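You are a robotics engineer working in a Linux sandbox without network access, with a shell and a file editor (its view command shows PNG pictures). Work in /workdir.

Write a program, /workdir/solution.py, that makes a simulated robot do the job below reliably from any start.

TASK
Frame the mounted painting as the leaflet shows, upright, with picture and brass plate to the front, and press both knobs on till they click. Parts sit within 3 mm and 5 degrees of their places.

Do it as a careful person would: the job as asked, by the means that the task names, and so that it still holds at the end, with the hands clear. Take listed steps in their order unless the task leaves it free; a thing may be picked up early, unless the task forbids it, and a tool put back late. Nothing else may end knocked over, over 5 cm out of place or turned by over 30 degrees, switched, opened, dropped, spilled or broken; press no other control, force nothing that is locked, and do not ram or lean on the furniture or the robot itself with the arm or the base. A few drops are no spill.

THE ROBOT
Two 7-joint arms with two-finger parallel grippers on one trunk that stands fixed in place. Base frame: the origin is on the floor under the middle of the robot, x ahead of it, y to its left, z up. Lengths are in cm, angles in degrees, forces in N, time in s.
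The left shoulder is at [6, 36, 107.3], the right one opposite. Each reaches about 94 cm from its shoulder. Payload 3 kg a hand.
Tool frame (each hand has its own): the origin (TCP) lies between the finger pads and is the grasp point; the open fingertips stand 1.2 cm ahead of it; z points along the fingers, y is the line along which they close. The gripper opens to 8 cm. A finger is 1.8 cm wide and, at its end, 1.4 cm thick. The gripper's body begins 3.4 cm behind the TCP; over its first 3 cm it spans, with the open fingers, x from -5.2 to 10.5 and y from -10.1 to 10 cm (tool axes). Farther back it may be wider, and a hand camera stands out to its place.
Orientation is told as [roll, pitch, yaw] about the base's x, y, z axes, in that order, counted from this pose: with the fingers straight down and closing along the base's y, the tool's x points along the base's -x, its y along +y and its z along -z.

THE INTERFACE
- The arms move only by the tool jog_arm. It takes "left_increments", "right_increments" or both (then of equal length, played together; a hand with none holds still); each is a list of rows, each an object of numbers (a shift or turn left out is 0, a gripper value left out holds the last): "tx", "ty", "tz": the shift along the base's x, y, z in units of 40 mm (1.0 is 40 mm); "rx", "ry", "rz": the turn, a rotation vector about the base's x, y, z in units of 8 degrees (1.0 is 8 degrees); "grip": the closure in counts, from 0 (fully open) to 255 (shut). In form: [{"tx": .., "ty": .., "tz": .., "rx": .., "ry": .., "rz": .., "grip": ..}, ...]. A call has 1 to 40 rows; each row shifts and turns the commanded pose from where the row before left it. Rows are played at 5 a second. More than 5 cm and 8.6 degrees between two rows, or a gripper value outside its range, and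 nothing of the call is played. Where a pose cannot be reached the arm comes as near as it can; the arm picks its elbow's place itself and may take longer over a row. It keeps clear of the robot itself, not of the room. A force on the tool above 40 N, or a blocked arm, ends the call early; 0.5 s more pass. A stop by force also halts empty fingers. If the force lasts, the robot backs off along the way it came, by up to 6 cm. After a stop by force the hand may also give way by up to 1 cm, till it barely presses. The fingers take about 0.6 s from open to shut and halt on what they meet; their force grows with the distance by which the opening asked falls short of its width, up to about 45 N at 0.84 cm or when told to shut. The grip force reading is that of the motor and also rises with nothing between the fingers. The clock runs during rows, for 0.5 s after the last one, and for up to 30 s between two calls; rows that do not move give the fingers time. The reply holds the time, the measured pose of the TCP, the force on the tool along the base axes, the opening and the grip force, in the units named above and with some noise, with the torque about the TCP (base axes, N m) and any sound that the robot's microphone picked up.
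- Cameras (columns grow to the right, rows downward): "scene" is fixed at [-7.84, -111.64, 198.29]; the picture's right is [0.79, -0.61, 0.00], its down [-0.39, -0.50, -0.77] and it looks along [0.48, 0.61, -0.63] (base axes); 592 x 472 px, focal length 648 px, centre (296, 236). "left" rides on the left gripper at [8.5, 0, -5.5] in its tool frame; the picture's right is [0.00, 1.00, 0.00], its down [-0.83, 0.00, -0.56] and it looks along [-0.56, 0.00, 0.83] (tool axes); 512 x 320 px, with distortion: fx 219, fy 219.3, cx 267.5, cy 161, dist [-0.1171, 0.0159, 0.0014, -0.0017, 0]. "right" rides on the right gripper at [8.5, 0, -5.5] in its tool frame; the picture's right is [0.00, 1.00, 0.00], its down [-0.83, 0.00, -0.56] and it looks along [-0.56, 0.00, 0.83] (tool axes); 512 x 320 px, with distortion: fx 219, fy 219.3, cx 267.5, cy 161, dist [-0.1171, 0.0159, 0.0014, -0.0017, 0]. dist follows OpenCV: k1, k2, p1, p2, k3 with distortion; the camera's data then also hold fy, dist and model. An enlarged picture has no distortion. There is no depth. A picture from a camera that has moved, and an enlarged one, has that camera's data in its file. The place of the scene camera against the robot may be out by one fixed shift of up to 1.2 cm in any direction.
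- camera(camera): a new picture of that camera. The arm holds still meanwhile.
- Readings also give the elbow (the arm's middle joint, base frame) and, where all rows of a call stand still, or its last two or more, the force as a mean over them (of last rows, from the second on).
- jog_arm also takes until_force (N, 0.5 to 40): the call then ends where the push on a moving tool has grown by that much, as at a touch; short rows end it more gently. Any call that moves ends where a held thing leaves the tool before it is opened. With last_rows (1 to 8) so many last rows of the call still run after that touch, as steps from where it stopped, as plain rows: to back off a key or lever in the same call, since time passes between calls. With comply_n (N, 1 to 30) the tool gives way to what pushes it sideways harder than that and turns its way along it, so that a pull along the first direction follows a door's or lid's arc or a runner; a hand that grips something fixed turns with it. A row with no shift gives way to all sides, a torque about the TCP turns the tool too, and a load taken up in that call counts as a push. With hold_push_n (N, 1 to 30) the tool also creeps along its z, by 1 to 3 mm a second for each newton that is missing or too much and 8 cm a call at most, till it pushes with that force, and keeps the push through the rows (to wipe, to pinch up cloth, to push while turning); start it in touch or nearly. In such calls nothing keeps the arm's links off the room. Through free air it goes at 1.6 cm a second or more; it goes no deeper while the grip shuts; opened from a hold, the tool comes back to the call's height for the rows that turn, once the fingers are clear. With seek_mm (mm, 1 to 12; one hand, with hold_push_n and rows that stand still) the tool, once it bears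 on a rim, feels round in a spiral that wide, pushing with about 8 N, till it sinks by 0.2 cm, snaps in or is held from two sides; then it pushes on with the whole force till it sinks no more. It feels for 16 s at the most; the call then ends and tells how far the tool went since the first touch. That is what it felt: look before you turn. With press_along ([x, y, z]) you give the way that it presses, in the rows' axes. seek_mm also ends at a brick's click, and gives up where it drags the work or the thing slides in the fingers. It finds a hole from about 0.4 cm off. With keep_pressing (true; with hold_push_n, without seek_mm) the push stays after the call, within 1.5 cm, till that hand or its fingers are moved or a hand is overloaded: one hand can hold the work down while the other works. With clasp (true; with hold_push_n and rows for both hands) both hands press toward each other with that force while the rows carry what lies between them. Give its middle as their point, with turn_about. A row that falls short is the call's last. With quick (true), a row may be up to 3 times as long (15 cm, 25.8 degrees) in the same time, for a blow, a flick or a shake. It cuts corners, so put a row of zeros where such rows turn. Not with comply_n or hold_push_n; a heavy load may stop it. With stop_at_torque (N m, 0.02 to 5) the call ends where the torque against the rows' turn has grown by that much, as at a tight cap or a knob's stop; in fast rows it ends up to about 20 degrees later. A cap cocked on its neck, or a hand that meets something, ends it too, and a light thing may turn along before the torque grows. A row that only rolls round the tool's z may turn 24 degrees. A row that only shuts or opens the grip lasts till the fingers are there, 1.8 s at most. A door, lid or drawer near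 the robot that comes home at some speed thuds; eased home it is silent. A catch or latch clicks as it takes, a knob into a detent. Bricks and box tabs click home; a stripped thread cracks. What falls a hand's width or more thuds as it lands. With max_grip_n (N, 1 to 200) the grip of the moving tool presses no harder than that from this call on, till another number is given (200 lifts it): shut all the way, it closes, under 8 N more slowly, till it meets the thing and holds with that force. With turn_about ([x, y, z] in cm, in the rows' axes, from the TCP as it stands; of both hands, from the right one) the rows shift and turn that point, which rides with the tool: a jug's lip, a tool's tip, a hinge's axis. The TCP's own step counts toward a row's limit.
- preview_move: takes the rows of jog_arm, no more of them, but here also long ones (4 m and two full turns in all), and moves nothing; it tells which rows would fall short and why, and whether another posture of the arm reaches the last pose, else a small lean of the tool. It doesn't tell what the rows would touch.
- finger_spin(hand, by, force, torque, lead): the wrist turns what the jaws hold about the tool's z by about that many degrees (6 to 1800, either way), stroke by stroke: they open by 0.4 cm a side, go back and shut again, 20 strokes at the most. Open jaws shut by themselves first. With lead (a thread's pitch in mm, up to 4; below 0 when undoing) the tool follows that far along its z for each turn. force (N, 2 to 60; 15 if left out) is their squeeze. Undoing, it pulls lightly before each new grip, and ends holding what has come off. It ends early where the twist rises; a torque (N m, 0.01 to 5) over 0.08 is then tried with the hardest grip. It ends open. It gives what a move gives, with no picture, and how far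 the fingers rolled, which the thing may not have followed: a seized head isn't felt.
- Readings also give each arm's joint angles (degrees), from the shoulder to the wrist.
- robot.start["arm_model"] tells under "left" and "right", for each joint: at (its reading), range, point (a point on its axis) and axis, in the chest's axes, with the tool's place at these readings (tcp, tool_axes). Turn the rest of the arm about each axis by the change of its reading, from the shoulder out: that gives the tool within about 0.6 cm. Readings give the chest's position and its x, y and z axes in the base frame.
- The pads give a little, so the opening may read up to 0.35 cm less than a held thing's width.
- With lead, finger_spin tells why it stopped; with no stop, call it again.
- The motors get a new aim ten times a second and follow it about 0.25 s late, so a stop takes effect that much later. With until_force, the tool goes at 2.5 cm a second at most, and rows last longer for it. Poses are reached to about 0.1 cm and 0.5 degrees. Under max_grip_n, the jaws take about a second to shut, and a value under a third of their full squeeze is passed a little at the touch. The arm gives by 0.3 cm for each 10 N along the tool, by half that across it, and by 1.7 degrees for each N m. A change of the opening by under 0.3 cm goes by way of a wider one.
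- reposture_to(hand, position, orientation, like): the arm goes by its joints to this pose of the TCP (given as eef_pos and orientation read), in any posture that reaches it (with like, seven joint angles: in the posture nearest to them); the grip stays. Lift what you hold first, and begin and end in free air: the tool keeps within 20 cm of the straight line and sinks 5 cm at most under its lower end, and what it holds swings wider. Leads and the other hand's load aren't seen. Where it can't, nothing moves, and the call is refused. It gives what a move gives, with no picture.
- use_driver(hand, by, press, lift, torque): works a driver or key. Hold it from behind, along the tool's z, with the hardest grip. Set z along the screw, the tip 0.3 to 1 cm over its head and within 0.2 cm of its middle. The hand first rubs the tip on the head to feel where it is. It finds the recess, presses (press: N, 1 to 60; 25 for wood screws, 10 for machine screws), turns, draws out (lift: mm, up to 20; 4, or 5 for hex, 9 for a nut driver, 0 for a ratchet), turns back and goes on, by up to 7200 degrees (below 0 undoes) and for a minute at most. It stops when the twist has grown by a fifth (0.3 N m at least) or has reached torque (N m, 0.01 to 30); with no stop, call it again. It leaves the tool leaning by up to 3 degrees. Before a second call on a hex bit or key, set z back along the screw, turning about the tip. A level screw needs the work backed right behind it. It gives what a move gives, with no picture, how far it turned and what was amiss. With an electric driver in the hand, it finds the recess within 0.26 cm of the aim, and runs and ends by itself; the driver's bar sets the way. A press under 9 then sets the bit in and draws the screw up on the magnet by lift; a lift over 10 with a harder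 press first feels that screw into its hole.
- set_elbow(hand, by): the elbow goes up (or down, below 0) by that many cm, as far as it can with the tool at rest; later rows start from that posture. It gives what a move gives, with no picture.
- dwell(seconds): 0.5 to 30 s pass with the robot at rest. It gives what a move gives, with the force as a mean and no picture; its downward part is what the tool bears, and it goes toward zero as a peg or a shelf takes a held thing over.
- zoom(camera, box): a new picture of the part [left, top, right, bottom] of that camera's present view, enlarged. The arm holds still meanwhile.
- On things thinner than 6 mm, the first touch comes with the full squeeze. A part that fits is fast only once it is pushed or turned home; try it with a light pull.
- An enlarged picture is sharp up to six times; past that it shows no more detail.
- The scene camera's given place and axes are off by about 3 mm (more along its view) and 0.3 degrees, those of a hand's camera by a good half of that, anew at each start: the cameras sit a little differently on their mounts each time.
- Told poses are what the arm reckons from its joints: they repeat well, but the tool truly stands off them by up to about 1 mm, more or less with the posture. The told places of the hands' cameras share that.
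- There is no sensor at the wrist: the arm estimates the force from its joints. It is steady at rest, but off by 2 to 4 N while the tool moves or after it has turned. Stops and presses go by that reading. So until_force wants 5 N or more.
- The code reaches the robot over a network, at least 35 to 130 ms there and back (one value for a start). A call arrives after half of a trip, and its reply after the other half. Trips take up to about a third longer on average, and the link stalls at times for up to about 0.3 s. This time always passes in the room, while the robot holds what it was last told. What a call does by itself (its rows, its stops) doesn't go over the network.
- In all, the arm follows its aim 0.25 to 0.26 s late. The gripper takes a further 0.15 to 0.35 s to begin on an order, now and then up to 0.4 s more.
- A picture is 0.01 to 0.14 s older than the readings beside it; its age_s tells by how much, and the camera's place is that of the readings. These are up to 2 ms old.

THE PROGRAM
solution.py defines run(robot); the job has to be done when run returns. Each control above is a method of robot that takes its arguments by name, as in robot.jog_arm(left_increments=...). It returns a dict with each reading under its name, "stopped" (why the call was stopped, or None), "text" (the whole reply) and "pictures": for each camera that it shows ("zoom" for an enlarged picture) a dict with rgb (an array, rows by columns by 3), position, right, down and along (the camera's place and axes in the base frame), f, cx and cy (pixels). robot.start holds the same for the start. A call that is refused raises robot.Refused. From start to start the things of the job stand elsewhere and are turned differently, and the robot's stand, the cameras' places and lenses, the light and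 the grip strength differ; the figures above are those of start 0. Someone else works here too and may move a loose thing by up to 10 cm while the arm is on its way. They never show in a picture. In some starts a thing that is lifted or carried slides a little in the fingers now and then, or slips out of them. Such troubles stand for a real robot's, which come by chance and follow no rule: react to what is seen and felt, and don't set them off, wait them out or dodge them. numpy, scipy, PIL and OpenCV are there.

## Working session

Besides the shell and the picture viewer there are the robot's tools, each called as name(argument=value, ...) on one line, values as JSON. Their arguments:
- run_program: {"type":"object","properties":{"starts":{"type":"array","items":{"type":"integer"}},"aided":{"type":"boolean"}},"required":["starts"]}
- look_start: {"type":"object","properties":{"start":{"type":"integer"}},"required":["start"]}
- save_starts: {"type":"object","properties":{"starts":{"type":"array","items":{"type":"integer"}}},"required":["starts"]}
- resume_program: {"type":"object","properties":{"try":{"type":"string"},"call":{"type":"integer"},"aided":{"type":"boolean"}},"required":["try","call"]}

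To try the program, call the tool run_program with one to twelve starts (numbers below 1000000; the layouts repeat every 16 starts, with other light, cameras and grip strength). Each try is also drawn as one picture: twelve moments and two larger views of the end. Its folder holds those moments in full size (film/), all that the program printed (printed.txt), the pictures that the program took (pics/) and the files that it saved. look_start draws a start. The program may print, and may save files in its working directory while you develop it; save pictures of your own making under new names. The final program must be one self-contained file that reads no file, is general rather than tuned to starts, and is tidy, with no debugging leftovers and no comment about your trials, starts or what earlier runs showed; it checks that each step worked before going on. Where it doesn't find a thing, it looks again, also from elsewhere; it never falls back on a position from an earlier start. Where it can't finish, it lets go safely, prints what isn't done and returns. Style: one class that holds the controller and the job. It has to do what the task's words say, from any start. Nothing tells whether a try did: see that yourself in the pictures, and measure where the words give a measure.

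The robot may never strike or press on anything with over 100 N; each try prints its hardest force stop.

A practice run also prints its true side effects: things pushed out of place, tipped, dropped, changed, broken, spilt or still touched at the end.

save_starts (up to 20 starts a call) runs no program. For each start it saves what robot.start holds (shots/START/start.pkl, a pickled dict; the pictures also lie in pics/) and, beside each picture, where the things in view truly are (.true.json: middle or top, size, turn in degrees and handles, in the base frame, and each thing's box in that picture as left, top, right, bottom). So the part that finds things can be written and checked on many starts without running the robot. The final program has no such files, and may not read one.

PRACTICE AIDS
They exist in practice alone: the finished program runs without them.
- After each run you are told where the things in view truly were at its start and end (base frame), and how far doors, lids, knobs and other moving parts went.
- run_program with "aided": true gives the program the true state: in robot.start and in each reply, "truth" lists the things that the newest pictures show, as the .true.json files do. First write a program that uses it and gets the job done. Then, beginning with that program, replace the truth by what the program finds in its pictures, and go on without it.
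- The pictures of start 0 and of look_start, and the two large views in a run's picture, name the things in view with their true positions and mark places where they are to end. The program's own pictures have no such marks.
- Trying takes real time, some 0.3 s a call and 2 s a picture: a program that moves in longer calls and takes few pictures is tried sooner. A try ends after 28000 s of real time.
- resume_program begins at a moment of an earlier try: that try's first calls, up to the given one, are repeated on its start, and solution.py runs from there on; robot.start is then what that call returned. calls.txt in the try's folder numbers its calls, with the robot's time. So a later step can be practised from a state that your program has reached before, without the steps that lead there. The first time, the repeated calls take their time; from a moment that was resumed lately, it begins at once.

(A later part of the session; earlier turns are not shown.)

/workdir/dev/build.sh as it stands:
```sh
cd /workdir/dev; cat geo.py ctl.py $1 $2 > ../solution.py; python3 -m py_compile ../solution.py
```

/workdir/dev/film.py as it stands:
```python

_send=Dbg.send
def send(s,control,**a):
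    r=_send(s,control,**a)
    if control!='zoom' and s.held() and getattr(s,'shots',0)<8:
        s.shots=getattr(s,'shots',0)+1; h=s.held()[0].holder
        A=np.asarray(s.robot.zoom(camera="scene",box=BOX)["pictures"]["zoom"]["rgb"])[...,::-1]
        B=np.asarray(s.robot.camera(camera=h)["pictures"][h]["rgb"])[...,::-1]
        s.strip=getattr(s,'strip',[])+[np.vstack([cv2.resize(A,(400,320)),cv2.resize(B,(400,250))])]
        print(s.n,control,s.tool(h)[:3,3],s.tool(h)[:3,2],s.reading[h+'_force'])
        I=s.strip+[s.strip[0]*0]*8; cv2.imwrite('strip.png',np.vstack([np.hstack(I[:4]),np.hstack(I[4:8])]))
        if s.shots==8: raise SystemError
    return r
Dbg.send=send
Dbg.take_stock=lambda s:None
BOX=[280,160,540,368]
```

```bash
cd /workdir/dev; ./lg 038 110 440 470 170 | grep -v "fit m" | head -12; ./lg 038 110 640 700 190 | grep -v "fit m" | cut -c1-200; sed -i 's/\$1 \$2/"$@"/' build.sh; cat build.sh; sh build.sh dbg.py res.py film.py
```

```text
[451 708s] SURVEY 15 [('leaflet', [108.7, -7.4, 88.2]), ('plinth', [64.6, -6.0, 76.1]), ('block', [82.9, 6.5, 76.3]), ('pane', [70.2, -43.4, 84.5]), ('mount', [70.4, 11.1
[451 708s] === install painting
[451 708s] grip painting right (0, 36) [ 0. 0. 15.1] 4.6
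[456 716s] m0456_068_painting_refind 0.86 [-0.24 0.32 -0. 0.02 0.04 -0.79] up 1.0
[458 720s] jog right {'uf': 9} [94.99, -40.84, 90.28] F [1.0, -1.2, 1.5] w 4.78 []
[459 720s] m0459_069_painting_still 0.83 93 [ 0.27 0.05 -0.01 0.09 -0.92 0.37]
[460 724s] jog right {'uf': 9} [89.05, -41.44, 90.98] F [1.3, 2.8, -0.3] w 4.78 []
[461 725s] hold right painting at [-0. 0. 15.19] z [-0. -0. -1.] w 0.15 tool [ 89.08 -41.43 91.01] q [ -6. 55. 4. 62. -0. 44. -100.]
[640 953s] m0640_124_rail_best 0.96 [-0.03 0.02 -0.16 0.1 -0.02 -0.09] 
[640 953s] seat rail [ 0.96 -0.16]
[640 953s] === install knob
[640 953s] grip knob right (0, 0) [0. 0. 1.55] 1.3
[649 984s] m0649_125_knob_refind 0.86 [-0.1 0.19 0. 0. 0. -0.87] up 1.0
[651 989s] jog right {'uf': 9} [82.06, -29.98, 78.76] F [0.2, 0.2, 0.8] w 4.22 ['stopped in row 12 (right hand): TOUCH
[652 991s] TROUBLE the fingers missed the knob ['present', 'fetch', 'pick', 'grip', 'grip']
[678 1029s] SURVEY 15 [('leaflet', [108.4, -7.4, 88.2]), ('plinth', [64.5, -5.9, 76.0]), ('block', [70.3, -43.4, 76.3]), ('block', [70.3, 11.1, 76.3]), ('block', [82.8, 6.4, 76.3]), ('knob',
[685 1056s] m0685_126_knob_refind 0.93 [ 0.38 -1. -1.47 -75.54 -91.97 50.78] up 1.0
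[685 1056s] examined knob [ 81.92 -29.99 76.1 ] turned 129 up 1.0 [0.99, 0.93, 1.0, 0.97, 0.99, 0.91]
[685 1056s] === install knob
[685 1056s] === park knob [ 81.92 -29.99 76.1 ]
[685 1056s] grip knob right (0, 0) [-0.18 -0.63 1.75] 13.8
[690 1067s] m0690_127_knob_refind 0.76 [ 0.01 -0.14 -0. -0. -0. -0.14] up 1.0
[692 1072s] jog right {'uf': 9} [81.79, -30.78, 76.83] F [-1.1, 1.1, 1.1] w 4.2 []
[693 1072s] m0693_128_knob_still 0.69 62 [ 0.02 0.07 -0. 0. 0. -0.06]
[694 1073s] hold right knob at [-0.17 -0.63 1.81] z [ 0.19 0.68 -0.71] w 1.98 tool [ 81.8 -30.78 76.81] q [-3. 62. -0. 71. 59. 54. 62.]
[695 1076s] jog right {} [81.73, -30.74, 80.5] F [-1.5, 1.8, 1.3] w 0.0 ['stopped in row 9 (right hand): the held thing left the tool; the commanded pose is now the measured one']
[696 1077s] TROUBLE the knob slipped out of the right hand ['park', 'park', 'pick', 'glide', 'check_loads']
cd /workdir/dev; cat geo.py ctl.py "$@" > ../solution.py; python3 -m py_compile ../solution.py
```

resume_program(try="037_start110", call=420)

```text
start 110: the program ran to its end; ended at 701 s after 38 calls; force stops 0; side effects: fr painting is still touched; picture: runs/039_start110/film.png
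truly, at the start (base frame, cm): frame plinth middle [83.1, -14.8, 76.2], turned -107.0 degrees; grooved post middle [74.9, -0.7, 76.6], turned -90.0 degrees; grooved post middle [71.5, -32.1, 76.6], turned -104.0 degrees; clear pane middle [70.2, -43.4, 84.5], turned -60.0 degrees; window mount middle [70.4, 11.2, 84.5], turned -68.0 degrees; mounted painting middle [94.5, -41.1, 84.5], turned -85.0 degrees; backing board middle [83.4, 6.7, 84.5], turned -66.0 degrees; top rail middle [60.6, -17.0, 75.7], turned -84.0 degrees; brass knob middle [66.3, -10.8, 76.1], turned -87.0 degrees; brass knob middle [69.8, -23.6, 76.1], turned -58.0 degrees; slotted block middle [70.2, 11.1, 76.3], turned -68.0 degrees; slotted block middle [70.4, -43.3, 76.3], turned -60.0 degrees
truly, at the end (base frame, cm): frame plinth middle [64.5, -5.9, 76.2], turned -94.0 degrees; grooved post middle [65.1, 1.0, 86.6], turned -94.0 degrees; grooved post middle [64.0, -12.8, 86.6], turned 85.0 degrees; clear pane middle [70.2, -43.4, 84.5], turned -60.0 degrees; window mount middle [70.4, 11.2, 84.5], turned -68.0 degrees; mounted painting middle [64.8, -6.2, 109.5], turned -94.0 degrees; backing board middle [65.5, -6.0, 86.3], turned -94.0 degrees; top rail middle [62.0, -56.1, 75.7], turned -84.0 degrees; brass knob middle [60.0, -35.9, 76.1], turned -176.0 degrees; brass knob middle [82.0, -30.0, 76.1], turned -58.0 degrees; slotted block middle [70.2, 11.1, 76.3], turned -68.0 degrees
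437 jog_arm [ 87.64 -41.54  95.15] [ 0.3   0.03 -0.95] [-0.4, 1.1, -3.6]
438 reposture_to [ 77.86 -13.94 101.3 ] [ 0.06  0.03 -1.  ] [-1.4, 1.2, -2.8]
439 reposture_to [ 71.38 -10.03 108.51] [ 0.02  0.02 -1.  ] [1.2, 1.9, -2.7]
440 reposture_to [ 67.46  -7.88 114.37] [ 0.02  0.01 -1.  ] [0.9, 0.9, -4.5]
441 reposture_to [ 64.77  -6.08 115.91] [-0. -0. -1.] [-0.8, 1.4, -3.8]
442 reposture_to [ 64.79  -6.09 115.91] [-0. -0. -1.] [0.0, 3.1, -3.4]
443 reposture_to [ 64.79  -6.08 115.91] [-0. -0. -1.] [0.5, 1.9, -2.3]
444 reposture_to [ 64.85  -6.11 115.89] [-0. -0. -1.] [-1.6, 0.5, -3.3]
 undone ['painting', 'mount', 'pane', 'rail', 'knob', 'knob'] []
```

```bash
cd /workdir/dev; ls; grep -n "def " ctl.py; cat build.sh
```

```text
all.sh
base0.py
build.sh
ctl.py
ctl_v1.py
ctl_v10.py
ctl_v11.py
ctl_v2.py
ctl_v3.py
ctl_v4.py
ctl_v5.py
ctl_v6.py
ctl_v7.py
ctl_v8.py
ctl_v9.py
dbg.py
dbg_v5.py
dbg_v6.py
e1.py
e2.py
e3.py
e4.py
e_survey.py
ed.py
ex.py
fake.py
fg.py
film.py
first.py
fl.py
geo.py
geo_v10.py
geo_v11.py
geo_v2.py
geo_v3.py
geo_v4.py
geo_v5.py
geo_v6.py
geo_v7.py
geo_v8.py
geo_v9.py
grv.py
k.py
k10.py
k11.py
k12.py
k13.py
k14.py
k15.py
k16.py
k17.py
k2.py
k3.py
k4.py
k5.py
k6.py
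k7.py
k8.py
k9.py
lay0.pkl
lay1.pkl
lay10.pkl
lay11.pkl
lay12.pkl
lay13.pkl
lay14.pkl
lay15.pkl
lay2.pkl
lay3.pkl
lay4.pkl
lay5.pkl
lay6.pkl
lay7.pkl
lay8.pkl
lay9.pkl
lg
mf.py
mkres.py
ov.py
p1.py
res.py
see1.py
see2.py
sol_debug_v9.py
sv.py
t1.py
tl.py
tl2.py
why.py
why2.py
5:def top_grasp(height, yaw, lean=0.0):
10:def seating_grasps(kind):
23:def leaning_grasps(kind):
33:def side_grasps(kind):
49:def knob_grasps(knob, yaws, ways):
55:def tumbling_grasps(knob):
62:def rescuing_grasps(knob):
72:def knob_attitudes(pose, grasp):
79:def approaches(kind):
88:def sliding_way(start, end, lag=1.0):
103:def grasp_width(kind, grasp):
107:def pinched(kind, grasp):
115:def leaving_room(kind, grasps, others):
117:    def hand(grasp):
127:def joint_line(a, b, spacing=2.5):
152:    def __init__(self, robot):
166:    def send(self, control, **arguments):
176:    def tool(self, hand):
179:    def angles(self, hand):
182:    def opening(self, hand):
185:    def load(self, hand):
188:    def held(self):
191:    def all_of(self, *kinds):
194:    def but(self, group):
198:    def plinth(self):
202:    def frame(self):
205:    def hand_boxes(self, hand, opening=None, loaded=True):
211:    def whole_arm(self, hand, angles=None, opening=None):
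216:    def obstacles(self, hand, ignore=(), other_arm=True):
221:    def check_loads(self):
231:    def plans(self, hand, routes, carried, obstacles, penalty=0.0, margin=0.15, most=120):
253:    def follow(self, hand, routes, index, carried, obstacles, penalty, margin):
278:    def joint_path(self, hand, goal, berth):
286:        def room(postures):
293:        def free(postures):
302:    def brink(self, points):
306:    def load_middles(self, hand, postures):
310:    def low_path(self, hand, corners, free):
312:        def risk(postures):
317:        def cheapest(nodes, reach):
342:    def any_path(self, hand, start, goal, free):
344:        def advance(a, b):
350:        def grow(tree, target):
383:    def travel(self, hand, goal):
391:    def swing(self, hand, start, end):
410:    def glide(self, hand, *poses, step=2.0, hold=0, **options):
427:    def nudge(self, hand, offset, **options):
430:    def set_opening(self, hand, width):
434:    def settle(self, hand, goal, tip, tolerance=0.03):
445:    def rest(self, hand):
451:    def look_at(self, hand, points, toward, reach, spread=20.0, subject=(), extra=()):
482:    def photo(self, hand, points=None, border=1.0):
501:    def measure(self, views, bodies, view_slack=0.0, **options):
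504:    def group_of(self, part):
510:    def body(self, part):
517:    def misfit(self, group, views):
537:    def match(self, part, views, reach=1.5, swing=9):
545:    def match_propped(self, bar, views):
557:    def ground(self, points):
568:    def match_knob(self, knob, views, reach):
584:    def refind(self, part, views, reach=1.5):
592:    def examine(self, part):
605:    def match_sides(self, bar, views):
618:    def still_there(self, part, hand):
625:    def calibrate(self, hand):
640:    def best_fit(self, part, views, motions, frame, slack, count=8):
650:    def inspect_load(self, part, views, reach=2.7):
666:    def ribbing(self, post, hand):
681:    def find_grooves(self, post, hand):
688:    def close_on(self, hand, part, grasp):
694:    def take_hold(self, hand, part):
699:    def pick_route(self, hand, part, grasp, twist, tilt):
721:    def pick_plan(self, part, choices, extra=(), ignore=()):
740:    def make_way(self, part, choices, waiting=()):
756:    def grip(self, part, plan):
792:    def pick(self, part, plan):
797:    def let_go(self, hand, spare=1.6, back=5.0):
804:    def hand_over(self, part, grasps):
844:    def taking_plans(self, part, poses, grasps, opening, extra=(), penalty=0.0):
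851:    def meet(self, part, grasps):
880:    def free_grasps(self, part):
888:    def frame_room(self):
892:    def slide_aside(self, sheet, keep_clear):
914:    def free_places(self, part, attitude, keep_clear):
933:    def parking_plan(self, part, hand, grasp, keep_clear):
959:    def carrying_plans(self, part, keep_clear):
969:    def park(self, part, keep_clear=(), waiting=()):
996:    def set_down(self, part, plan, leeway):
1011:    def lay_down(self, part):
1018:    def workplace(self):
1028:    def place_plinth(self):
1046:    def freeing_places(self, part, group, moves):
1060:    def work_free(self, part):
1075:    def slide_frame(self, place, group):
1103:    def drag(self, part, place, tips):
1144:    def seats(self, part):
1157:    def stroke(part, grasp):
1164:    def seating_plans(self, part, hand, grasps):
1182:    def fetch(self, part):
1209:    def sight(self, part, seat, reach=2.7):
1228:    def wedged(self, views, limit=0.33):
1238:    def present(self, part):
1260:    def height_over(self, part, seat):
1263:    def over(self, part, seat, height, aside=(0.0, 0.0), tilt=0.0):
1269:    def depth(self, part, seat):
1275:    def close_in(self, part, seat):
1291:    def try_entry(self, part, seat, aside):
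1310:    def start_in(self, part, seat):
1321:    def push_home(self, part, seat):
1341:    def install(self, part):
1358:    def confirm(self, part, hand):
1373:    def check_seat(self, part, hands):
1382:    def press(self, part):
1407:    def undone(self):
1411:    def take_stock(self):
1430:    def work(self):
1443:    def look_over(self):
1456:    def attempt(self, step, *arguments):
1466:    def run(self):
1480:    def report(self, trouble):
1483:    def mask(self, view, what="table"):
1495:    def shares(self, views, what, pose, points):
1504:    def colour_share(self, views, what, points):
1509:    def map_table(self, views):
1524:    def unexplained(self, views, plan, covered, known):
1532:    def clutter(self, views, border=0.5, height=4.5):
1542:    def locate(self, part, views, plan, covered, propped=False):
1563:    def knob_spots(self, views, plan, covered):
1586:    def find_one(self, kinds, views, plan, covered):
1604:    def name_sheet(self, pose, views):
1606:        def both_sides(what, points):
1614:    def stock_blocks(self, views):
1633:    def read_table(self, views):
1660:    def loose(self):
1665:    def survey(self):
1675:    def survey_views(self, spread=0):
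1704:def run(robot):
cd /workdir/dev; cat geo.py ctl.py "$@" > ../solution.py; python3 -m py_compile ../solution.py
```

View /workdir/runs/039_start110/strip.png

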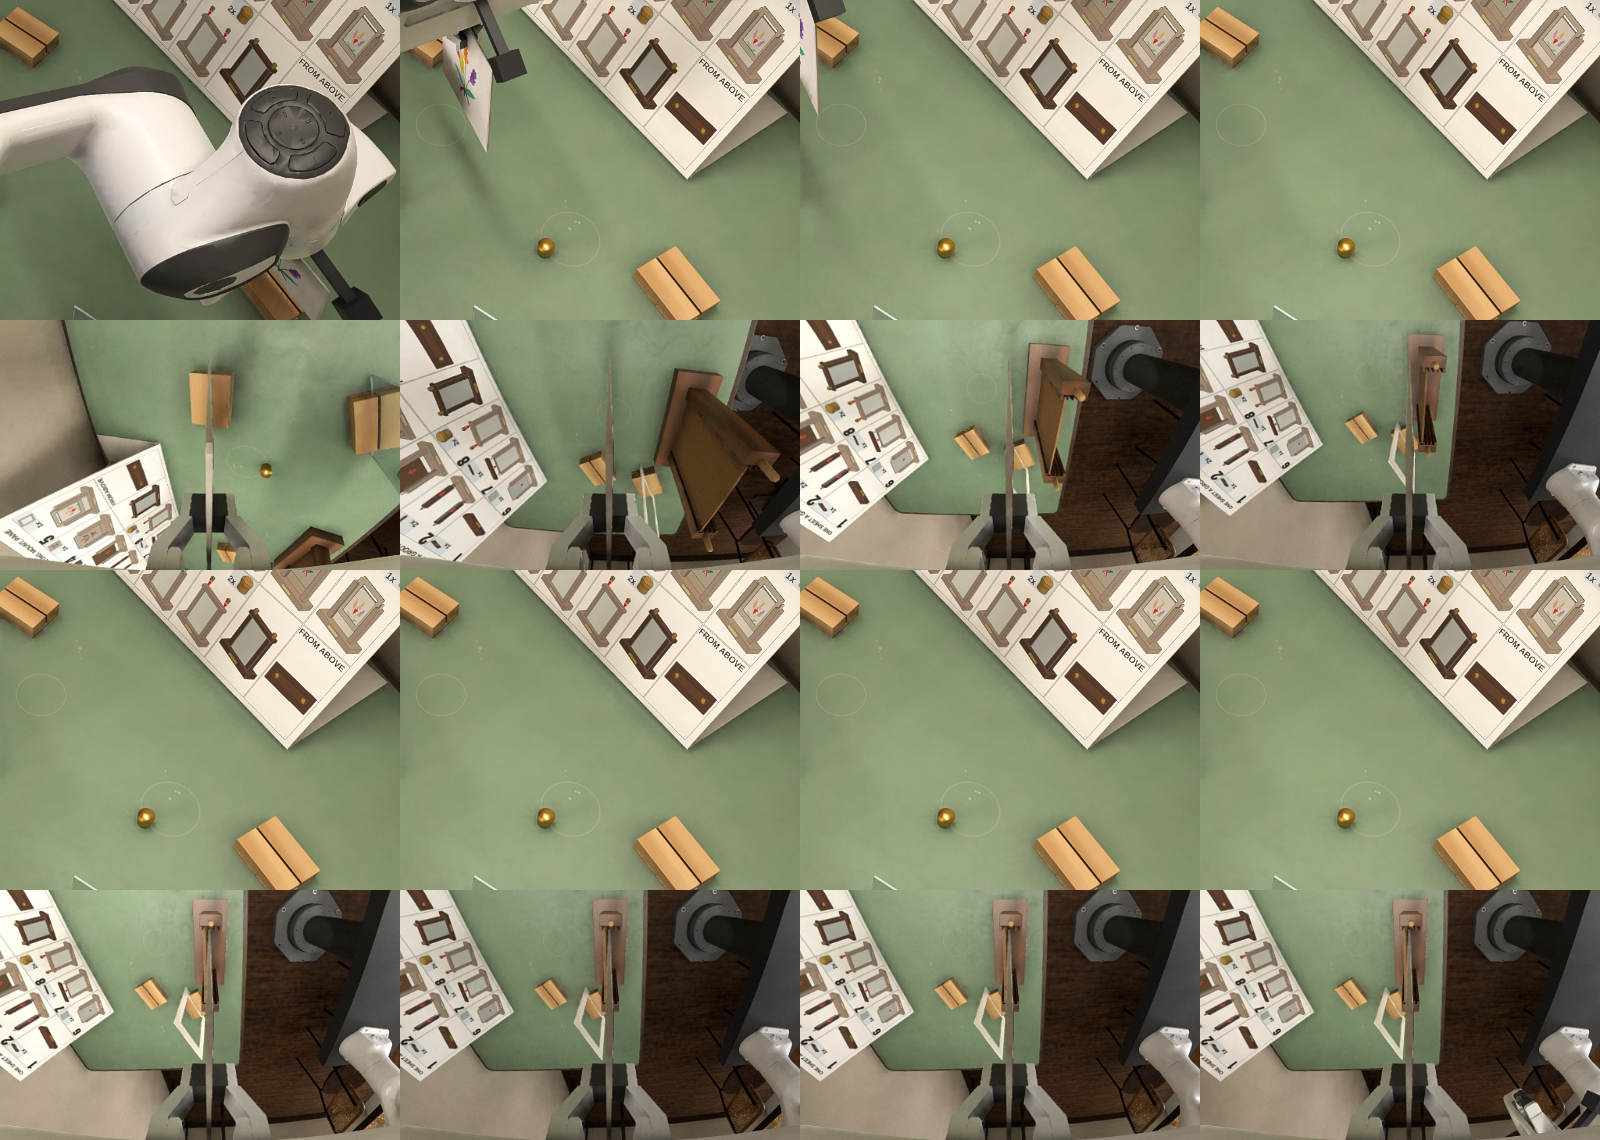

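```bash
cd /workdir/dev; sed -n 1,400p geo.py
```

```text
"""Frames a painting with two arms: plinth, posts, four sheets, rail and knobs."""
import copy
import itertools
import re
from types import SimpleNamespace

import cv2
import numpy as np
from scipy.sparse import csr_array
from scipy.sparse.csgraph import dijkstra
from scipy.spatial.transform import Rotation

# Lengths are in cm and angles in degrees. A pose is a 4 x 4 matrix; a box is a
# pair (pose of its middle, half sizes).
HANDS = ("left", "right")
OTHER = {"left": "right", "right": "left"}
SIDE = {"left": 1, "right": -1}
X, Y, Z = np.eye(3)


def shift(x=0.0, y=0.0, z=0.0):
    pose = np.eye(4)
    pose[:3, 3] = x if np.ndim(x) else (x, y, z)
    return pose


def turn(axis, degrees):
    pose = np.eye(4)
    pose[:3, :3] = Rotation.from_rotvec(np.asarray(axis) * degrees, degrees=True).as_matrix()
    return pose


def placed(x, y, z, yaw=0.0):
    return shift(x, y, z) @ turn(Z, yaw)


def inverse(pose):
    back = np.eye(4)
    back[:3, :3] = pose[:3, :3].T
    back[:3, 3] = -pose[:3, :3].T @ pose[:3, 3]
    return back


def squared(pose):
    """The pose with the rounding errors taken out of its axes."""
    exact = shift(pose[:3, 3])
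    left, _, right = np.linalg.svd(pose[:3, :3])
    exact[:3, :3] = left @ right
    return exact


def apply(pose, points):
    return np.asarray(points, float) @ pose[:3, :3].T + pose[:3, 3]


def unit(v):
    return v / np.maximum(np.linalg.norm(v, axis=-1, keepdims=True), 1e-9)


def difference(a, b):
    """Shift and turn (rotation vector, base axes) that lead from pose a to pose b."""
    spin = Rotation.from_matrix(b[:3, :3] @ a[:3, :3].T).as_rotvec(degrees=True)
    return b[:3, 3] - a[:3, 3], spin


def distance(a, b):
    return tuple(float(np.linalg.norm(d)) for d in difference(a, b))


def between(a, b, share):
    step, spin = difference(a, b)
    pose = turn(spin, share) @ a
    pose[:3, 3] = a[:3, 3] + step * share
    return pose


def yaw_of(pose):
    return float(np.degrees(np.arctan2(pose[1, 0], pose[0, 0])))


def about(point, spin):
    return shift(point) @ spin @ shift(-np.asarray(point, float))


def slid(pose, motion):
    """The pose after as much of a motion as lies in the plane of the table."""
    return shift(*(motion @ pose)[:2, 3], pose[2, 3]) @ turn(Z, yaw_of(motion)) @ shift(-pose[:3, 3]) @ pose


def levelled(pose):
    """The pose turned so that its steepest axis is plumb."""
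    axis = pose[:3, np.abs(pose[2, :3]).argmax()]
    spin = Rotation.align_vectors([Z], [axis * np.sign(axis[2])])[0].as_rotvec(degrees=True)
    return about(pose[:3, 3], turn(spin, 1)) @ pose


def box(low, high):
    low, high = np.array(low, float), np.array(high, float)
    return shift((low + high) / 2), np.abs(high - low) / 2


def moved(pose, boxes):
    return [(pose @ middle, half) for middle, half in boxes]


def stacked(boxes):
    return np.array([b[0] for b in boxes]), np.array([b[1] for b in boxes])


def gaps(poses_a, halves_a, poses_b, halves_b):
    """For pairs of boxes, a lower bound of their distance (below 0: they overlap)."""
    ra, rb = poses_a[:, :3, :3], poses_b[:, :3, :3]
    r = np.einsum("nki,nkj->nij", ra, rb)
    t = np.einsum("nki,nk->ni", ra, poses_b[:, :3, 3] - poses_a[:, :3, 3])
    size = np.abs(r)
    out_a = np.abs(t) - halves_a - np.einsum("nij,nj->ni", size, halves_b)
    out_b = np.abs(np.einsum("nij,ni->nj", r, t)) - halves_b - np.einsum("nij,ni->nj", size, halves_a)
    gap = np.maximum(out_a.max(1), out_b.max(1))
    for out in (out_a, out_b):
        gap = np.where(gap > 0, np.maximum(gap, np.linalg.norm(np.maximum(out, 0), axis=1)), gap)
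    for i, j in itertools.product(range(3), repeat=2):
        i1, i2, j1, j2 = (i + 1) % 3, (i + 2) % 3, (j + 1) % 3, (j + 2) % 3
        length = np.sqrt(np.maximum(1 - r[:, i, j] ** 2, 1e-9))
        apart = (np.abs(t[:, i2] * r[:, i1, j] - t[:, i1] * r[:, i2, j])
                 - halves_a[:, i1] * size[:, i2, j] - halves_a[:, i2] * size[:, i1, j]
                 - halves_b[:, j1] * size[:, i, j2] - halves_b[:, j2] * size[:, i, j1])
        gap = np.where(length > 0.05, np.maximum(gap, apart / length), gap)
    return gap


def clearance(poses, halves, obstacles, far=8.0):
    """Least gap to the obstacles for each of N sets of boxes (poses: N x B x 4 x 4)."""
    least = np.full(len(poses), far)
    if obstacles:
        others, other_halves = stacked(obstacles)
        local = np.einsum("oki,nbok->nboi", others[:, :3, :3], poses[:, :, None, :3, 3] - others[:, :3, 3])
        outside = np.linalg.norm(np.maximum(np.abs(local) - other_halves, 0), axis=-1)
        n, b, o = np.nonzero(outside - np.linalg.norm(halves, axis=1)[:, None] < far)
        if len(n):
            np.minimum.at(least, n, gaps(poses[n, b], halves[b], others[o], other_halves[o]))
    return least


def box_clearance(frames, boxes, obstacles):
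    """Least gap to the obstacles of a rigid set of boxes at each of the frames."""
    middles, halves = stacked(boxes)
    return clearance(np.array(frames)[:, None] @ middles, halves, obstacles)


# ---------------------------------------------------------------- the robot

DOWN = turn(Y, 180)
PALM = [box((-2.8, -10.5, -6.0), (2.8, 10.5, -3.2)), box((-3.5, -10.6, -10.5), (3.5, 10.6, -6.0)),
        box((7.0, -2.0, -8.8), (11.3, 2.0, -4.2)), box((3, -1, -10.5), (8, 1, -6)),
        box((-5.6, -2.6, -9.0), (-2, 2.6, -4.1)), box((-5, -5, -16), (5, 5, -10.5))]
TRUNK = [box((-40, -60, 0), (24, 60, 76)), box((-30, -18, 70), (10, 18, 122))]
SHOULDER = {hand: box((-8, 24 * SIDE[hand], 70), (17, 48 * SIDE[hand], 116)) for hand in HANDS}
ARM_LENGTH, WRIST_OFFSET, FLANGE = 71.7, 8.8, 20.7
EASY_POSTURE = np.array([15.0, 10, 5, 110, 0, 70, -45])


def finger_boxes(opening):
    half = opening / 2
    return [box((-0.95, side * a, low), (0.95, side * b, high)) for side in (1, -1)
            for a, b, low, high in ((half, half + 1.45, -0.9, 1.2), (half + 0.3, half + 2.7, -3.4, -0.9))]


def tool_pose(position, orientation):
    pose = shift(np.array(position))
    pose[:3, :3] = Rotation.from_euler("xyz", orientation, degrees=True).as_matrix() @ DOWN[:3, :3]
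    return pose


def camera_mount(reading, hand):
    """The pose of a hand's camera in the tool's axes, as the robot tells it."""
    picture = reading["pictures"][hand]
    pose = shift(np.array(picture["position"]))
    pose[:3, :3] = np.c_[picture["right"], picture["down"], picture["along"]]
    return squared(inverse(tool_pose(reading[f"{hand}_eef_pos"], reading[f"{hand}_orientation"])) @ pose)


def arm_chain(reading, hand):
    """The arm's joint axes and link boxes in the base frame, at the model's joint angles."""
    model = reading["arm_model"][hand]
    chest = shift(np.array(reading["chest position"]))
    chest[:3, :3] = np.array(reading["chest axes"]).T
    points, axes = apply(chest, model["point"]), unit(np.array(model["axis"]) @ chest[:3, :3].T)
    tool = shift(np.array(model["tcp"]))
    tool[:3, :3] = Rotation.from_matrix(np.array(model["tool_axes"]).T).as_matrix()
    tool = chest @ tool

    def frame(origin, z, y):
        pose = shift(origin)
        y = unit(y - z * (y @ z))
        pose[:3, :3] = np.c_[np.cross(y, z), y, z]
        return pose

    reach = tool[:3, 2]
    upper = frame(points[1], unit(points[3] - points[1]), axes[3])
    fore = frame(points[4], axes[4] * np.sign(axes[4] @ (points[3] - points[4])), -SIDE[hand] * axes[5])
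    wrist = frame(points[4], reach, np.cross(reach, tool[:3, 3] - points[4]))
    links = [(2, upper, box((-7, -10, 20), (7, 10, 39))),
             (4, fore, box((-6, -6, 16), (6, 6, 42))),
             (4, fore, box((-5.5, -6.5, -5.5), (5.5, 13.5, 18))),
             (5, wrist, box((-5.5, -5.5, -8), (13.8, 5.5, 6))),
             (6, tool, box((-3.3, 0, -16), (3.3, 9.3 * SIDE[hand], -10.7)))]
    return SimpleNamespace(at=np.array(model["at"]), limits=np.array(model["range"]), points=points, axes=axes,
                           tool=tool, links=[(j, pose @ b[0], b[1]) for j, pose, b in links])


def forward(chain, angles):
    """For N postures: how each of the seven links has moved (N x 7 x 4 x 4)."""
    change = np.radians(np.atleast_2d(angles) - chain.at)
    skew = np.cross(np.eye(3)[None], chain.axes[:, None])
    spins = np.eye(3) + np.sin(change)[..., None, None] * skew + (1 - np.cos(change))[..., None, None] * (skew @ skew)
    frames = np.zeros(change.shape + (4, 4))
    frames[..., :3, :3], frames[..., 3, 3] = spins, 1
    frames[..., :3, 3] = chain.points - (spins @ chain.points[..., None])[..., 0]
    for j in range(1, 7):
        frames[:, j] = frames[:, j - 1] @ frames[:, j]
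    return frames


def arm_boxes(chain, angles, carried):
    """For N postures: the poses and half sizes of the arm's boxes and of those that the tool carries."""
    frames = forward(chain, angles)
    links = chain.links + [(6, chain.tool @ middle, half) for middle, half in carried]
    return (frames[:, [link[0] for link in links]] @ np.array([link[1] for link in links]),
            np.array([link[2] for link in links]))


def solve_postures(chain, poses, seeds, rounds=45, relax=0.25):
    """Joint angles that put the tool at each pose, and whether each was reached."""
    angles = np.array(seeds, float)
    low, high = chain.limits[:, 0] + 9, chain.limits[:, 1] - 9
    low[3] = 38
    middle, span = (low + high) / 2, (high - low) / 2
    for left in range(rounds, -1, -1):
        frames = forward(chain, angles)
        tool = frames[:, 6] @ chain.tool
        spin = Rotation.from_matrix(poses[:, :3, :3] @ tool[:, :3, :3].transpose(0, 2, 1)).as_rotvec()
        error = np.c_[(poses[:, :3, 3] - tool[:, :3, 3]) / 40, spin]
        size = np.linalg.norm(error, axis=1, keepdims=True)
        if left == 0:
            return angles, size[:, 0] < 0.003
        axes = (frames[..., :3, :3] @ chain.axes[..., None])[..., 0]
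        points = (frames[..., :3, :3] @ chain.points[..., None])[..., 0] + frames[..., :3, 3]
        jacobian = np.concatenate([np.cross(axes, tool[:, None, :3, 3] - points) / 40, axes], axis=2)
        normal = jacobian.transpose(0, 2, 1) @ jacobian + (1e-4 + 0.02 * size[..., None]) * np.eye(6)
        pull = -((angles - middle) / span) ** 7 - np.radians(angles - EASY_POSTURE) * [0.2, 0, 0.4, 0, 0, 0, 0]
        pull *= relax if left > 6 else 0
        rest = error * np.minimum(1, 0.4 / np.maximum(size, 1e-9)) - (pull[:, None] @ jacobian)[:, 0]
        step = pull + (jacobian @ np.linalg.solve(normal, rest[..., None]))[..., 0]
        angles = np.clip(angles + np.degrees(step), low, high)


def posture_cost(chain, angles):
    """How near to the joints' ends, how stretched and how twisted the postures are."""
    room = np.minimum(angles - chain.limits[:, 0], chain.limits[:, 1] - angles)
    room[..., 3] = np.minimum(room[..., 3], angles[..., 3] - 30)
    twist = ((angles - EASY_POSTURE) / [120, 400, 90, 400, 130, 400, 400]) ** 2
    return (np.maximum(1 - room / 40, 0) ** 2).sum(-1) * 3 + twist.sum(-1)


# ---------------------------------------------------------------- the parts

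def box_edges(middle, half, sharp=True):
    """Rows of: both ends of an edge, the normals of its two faces, and 1 if it shows as a crease."""
    rows = []
    for axis, a, b in itertools.product(range(3), (-1, 1), (-1, 1)):
        along, first, second = np.roll(middle[:3, :3].T, -axis, 0)
        sizes = np.roll(half, -axis)
        centre = middle[:3, 3] + a * sizes[1] * first + b * sizes[2] * second
        rows.append(np.r_[centre - sizes[0] * along, centre + sizes[0] * along, a * first, b * second, sharp])
    return rows


def rim_edges(corners, normal):
    return [np.r_[a, b, normal, normal, 1] for a, b in zip(corners, np.roll(corners, -1, 0))]


def circle(radius, y, z, count=20):
    angle = np.linspace(0, 2 * np.pi, count, endpoint=False)
    return np.c_[radius * np.cos(angle), y + radius * np.sin(angle), np.full(count, z)]


def turned_edges(profile, creases=()):
    """Edges of a body turned about z from (radius, z) pairs; but for the creases they show only on its outline."""
    rings = np.array([circle(radius, 0, z) for radius, z in profile])
    ahead = np.roll(rings, -1, 1)
    normals = unit(np.cross(ahead[:-1] + ahead[1:] - rings[:-1] - rings[1:], rings[1:] - rings[:-1]))
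    rows = []
    for i, k in itertools.product(range(len(profile) - 1), range(rings.shape[1])):
        rows.append(np.r_[rings[i, k], rings[i + 1, k], normals[i, k], normals[i, k - 1], 0])
        if i:
            rows.append(np.r_[rings[i, k], ahead[i, k], normals[i, k], normals[i - 1, k], i in creases])
    return rows


def rectangle(half_x, half_y, y, z):
    return np.array([(-half_x, y - half_y, z), (half_x, y - half_y, z), (half_x, y + half_y, z), (-half_x, y + half_y, z)])


# A part's axes are those it has in the finished frame: x to the back, z up. A post's
# grooves face its +y. The plinth's origin is on its top, every other part's at its foot.
SOCKET_Y, PLINTH_HEIGHT = 6.9, 2.4
POST_HEIGHT, TENON, DOWEL = 18.0, 1.8, 2.2
SHEET_WIDTH, SHEET_HEIGHT, SLOT_FLOOR = 12.7, 17.8, 0.6
RAIL_HEIGHT, KNOB_HEIGHT = 1.4, 2.2
GROOVE_X = {"board": 0.99, "painting": 0.33, "mount": -0.33, "pane": -0.99}
BARS = ("rail", "post")


def make_shapes():
    def shape(boxes, edges):
        return SimpleNamespace(boxes=boxes, edges=np.array(edges))

    plinth = box((-4, -10.5, -PLINTH_HEIGHT), (4, 10.5, 0))
    sockets = [e for y in (SOCKET_Y, -SOCKET_Y) for e in rim_edges(rectangle(1.14, 0.74, y, 0), Z)]
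    post = box((-1.6, -1.1, 0), (1.6, 1.1, POST_HEIGHT))
    tenon = box((-1.1, -0.7, -TENON), (1.1, 0.7, 0))
    tip = POST_HEIGHT + DOWEL
    dowel = turned_edges([(0.4, POST_HEIGHT), (0.4, tip - 0.25), (0.28, tip), (0.01, tip)])
    unbroken = [e for e in box_edges(*post) if not (e[1] > 0 and e[4] > 0 and e[2] == e[5])]
    rail = box((-1.8, -8.8, 0), (1.8, 8.8, RAIL_HEIGHT))
    holes = [e for y in (SOCKET_Y, -SOCKET_Y) for e in rim_edges(circle(0.5, y, RAIL_HEIGHT, 12), Z)]
    knob = [(0.01, 0), (0.94, 0), (0.94, 0.95), (1.05, 1.35), (1.05, 1.78), (0.81, 2.04), (0.42, 2.22), (0.01, 2.28)]
    block = box((-3, -4, 0), (3, 4, 2.6))
    page = box((-0.1, -21, 0), (0.1, 21, 30.5))
    leaflet = moved(turn(Y, 30), [page, box((0.3, -21, 0), (24, 21, 30))])
    pad = np.array([[(0.87, 4.9, 0.78), (0.87, 4.9, -0.4)], [(0.57, 4.82, -0.55), (-0.57, 4.82, -0.55)],
                    [(0.87, 4.75, 0.93), (0.87, 4.1, 0.93)], [(-0.87, 4.65, -0.55), (-0.87, 4.15, -0.55)]])
    shapes = {
        "open pads": shape([box((-0.1, -4, -0.1), (0.1, 4, 0.1))],
                           [np.r_[a, b, X, X, 1] for side in (1, -1) for a, b in pad * [1, side, 1]]),
        "plinth": shape([plinth], box_edges(*plinth) + sockets),
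        "post": shape([post, tenon, box((-0.3, -0.3, POST_HEIGHT), (0.3, 0.3, tip))],
                      unbroken + [e for e in box_edges(*tenon) if min(e[2], e[5]) < -1] + dowel),
        "rail": shape([rail], box_edges(*rail) + holes),
        "knob": shape([box((-1.0, -1.0, 0), (1.0, 1.0, KNOB_HEIGHT))], turned_edges(knob, (1, 4))),
        "block": shape([block], box_edges(*block)),
        "leaflet": shape(leaflet, box_edges(*leaflet[0], sharp=False)),
    }
    for name in GROOVE_X:
        half = 0.12 if name == "board" else 0.1
        sheet = box((-half, -SHEET_WIDTH / 2, 0), (half, SHEET_WIDTH / 2, SHEET_HEIGHT))
        window = [e for side in (1, -1) for e in rim_edges(np.array(
            [(side * half, y, z) for y, z in ((-4.42, 2.2), (4.42, 2.2), (4.42, 15.6), (-4.42, 15.6))]), side * X)]
        shapes[name] = shape([sheet], box_edges(*sheet, sharp=False) + (window if name == "mount" else []))
    return shapes


SHAPES = make_shapes()


def resting_poses(kind):
    """The ways in which a part can rest on the table, each with the size of its footprint."""
    if kind == "leaflet":
        return [(shift(-4), np.array([8, 42.0]))]
    middle, half = SHAPES[kind].boxes[0]
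    if kind == "knob":
        return [(shift(0, 0, height) @ turn(Y, tilt) @ inverse(middle), np.array([1.5, 1.5]))
                for tilt, height in ((0, 1.1), (85, 1.0), (136, 1.19), (165, 1.17))]
    turns = [np.eye(4)] + [turn(Y, 90)] * (kind == "rail")
    if kind == "post":
        turns = [turn(Y, end) @ turn(Z, face) for end in (90, -90) for face in (0, 90)]
    sizes = [2 * np.abs(spin[:3, :3]) @ half for spin in turns]
    return [(shift(0, 0, size[2] / 2) @ spin @ inverse(middle), size[:2]) for spin, size in zip(turns, sizes)]


def new_part(kind, pose):
    return SimpleNamespace(kind=kind, pose=pose, block=None, examined=False, seat=None, home=False,
                           holder=None, in_hand=None, width=None, origin=None)


def boxes_of(parts):
    return [b for part in parts for b in moved(part.pose, SHAPES[part.kind].boxes)]


def corners_of(boxes):
    signs = np.array(list(itertools.product((-1, 1), repeat=3)))
    return np.concatenate([apply(middle, signs * half) for middle, half in boxes])


def middle_of(part):
    return (part.pose @ SHAPES[part.kind].boxes[0][0])[:3, 3]


def length_of(bar):
    """The direction in which a post or the rail is long."""
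    return bar.pose[:3, 2 if bar.kind == "post" else 1]


def is_propped(part):
    return part.kind in BARS and distance(part.pose, levelled(part.pose))[1] > 3


# ---------------------------------------------------------------- seeing

CELL = 0.25
```

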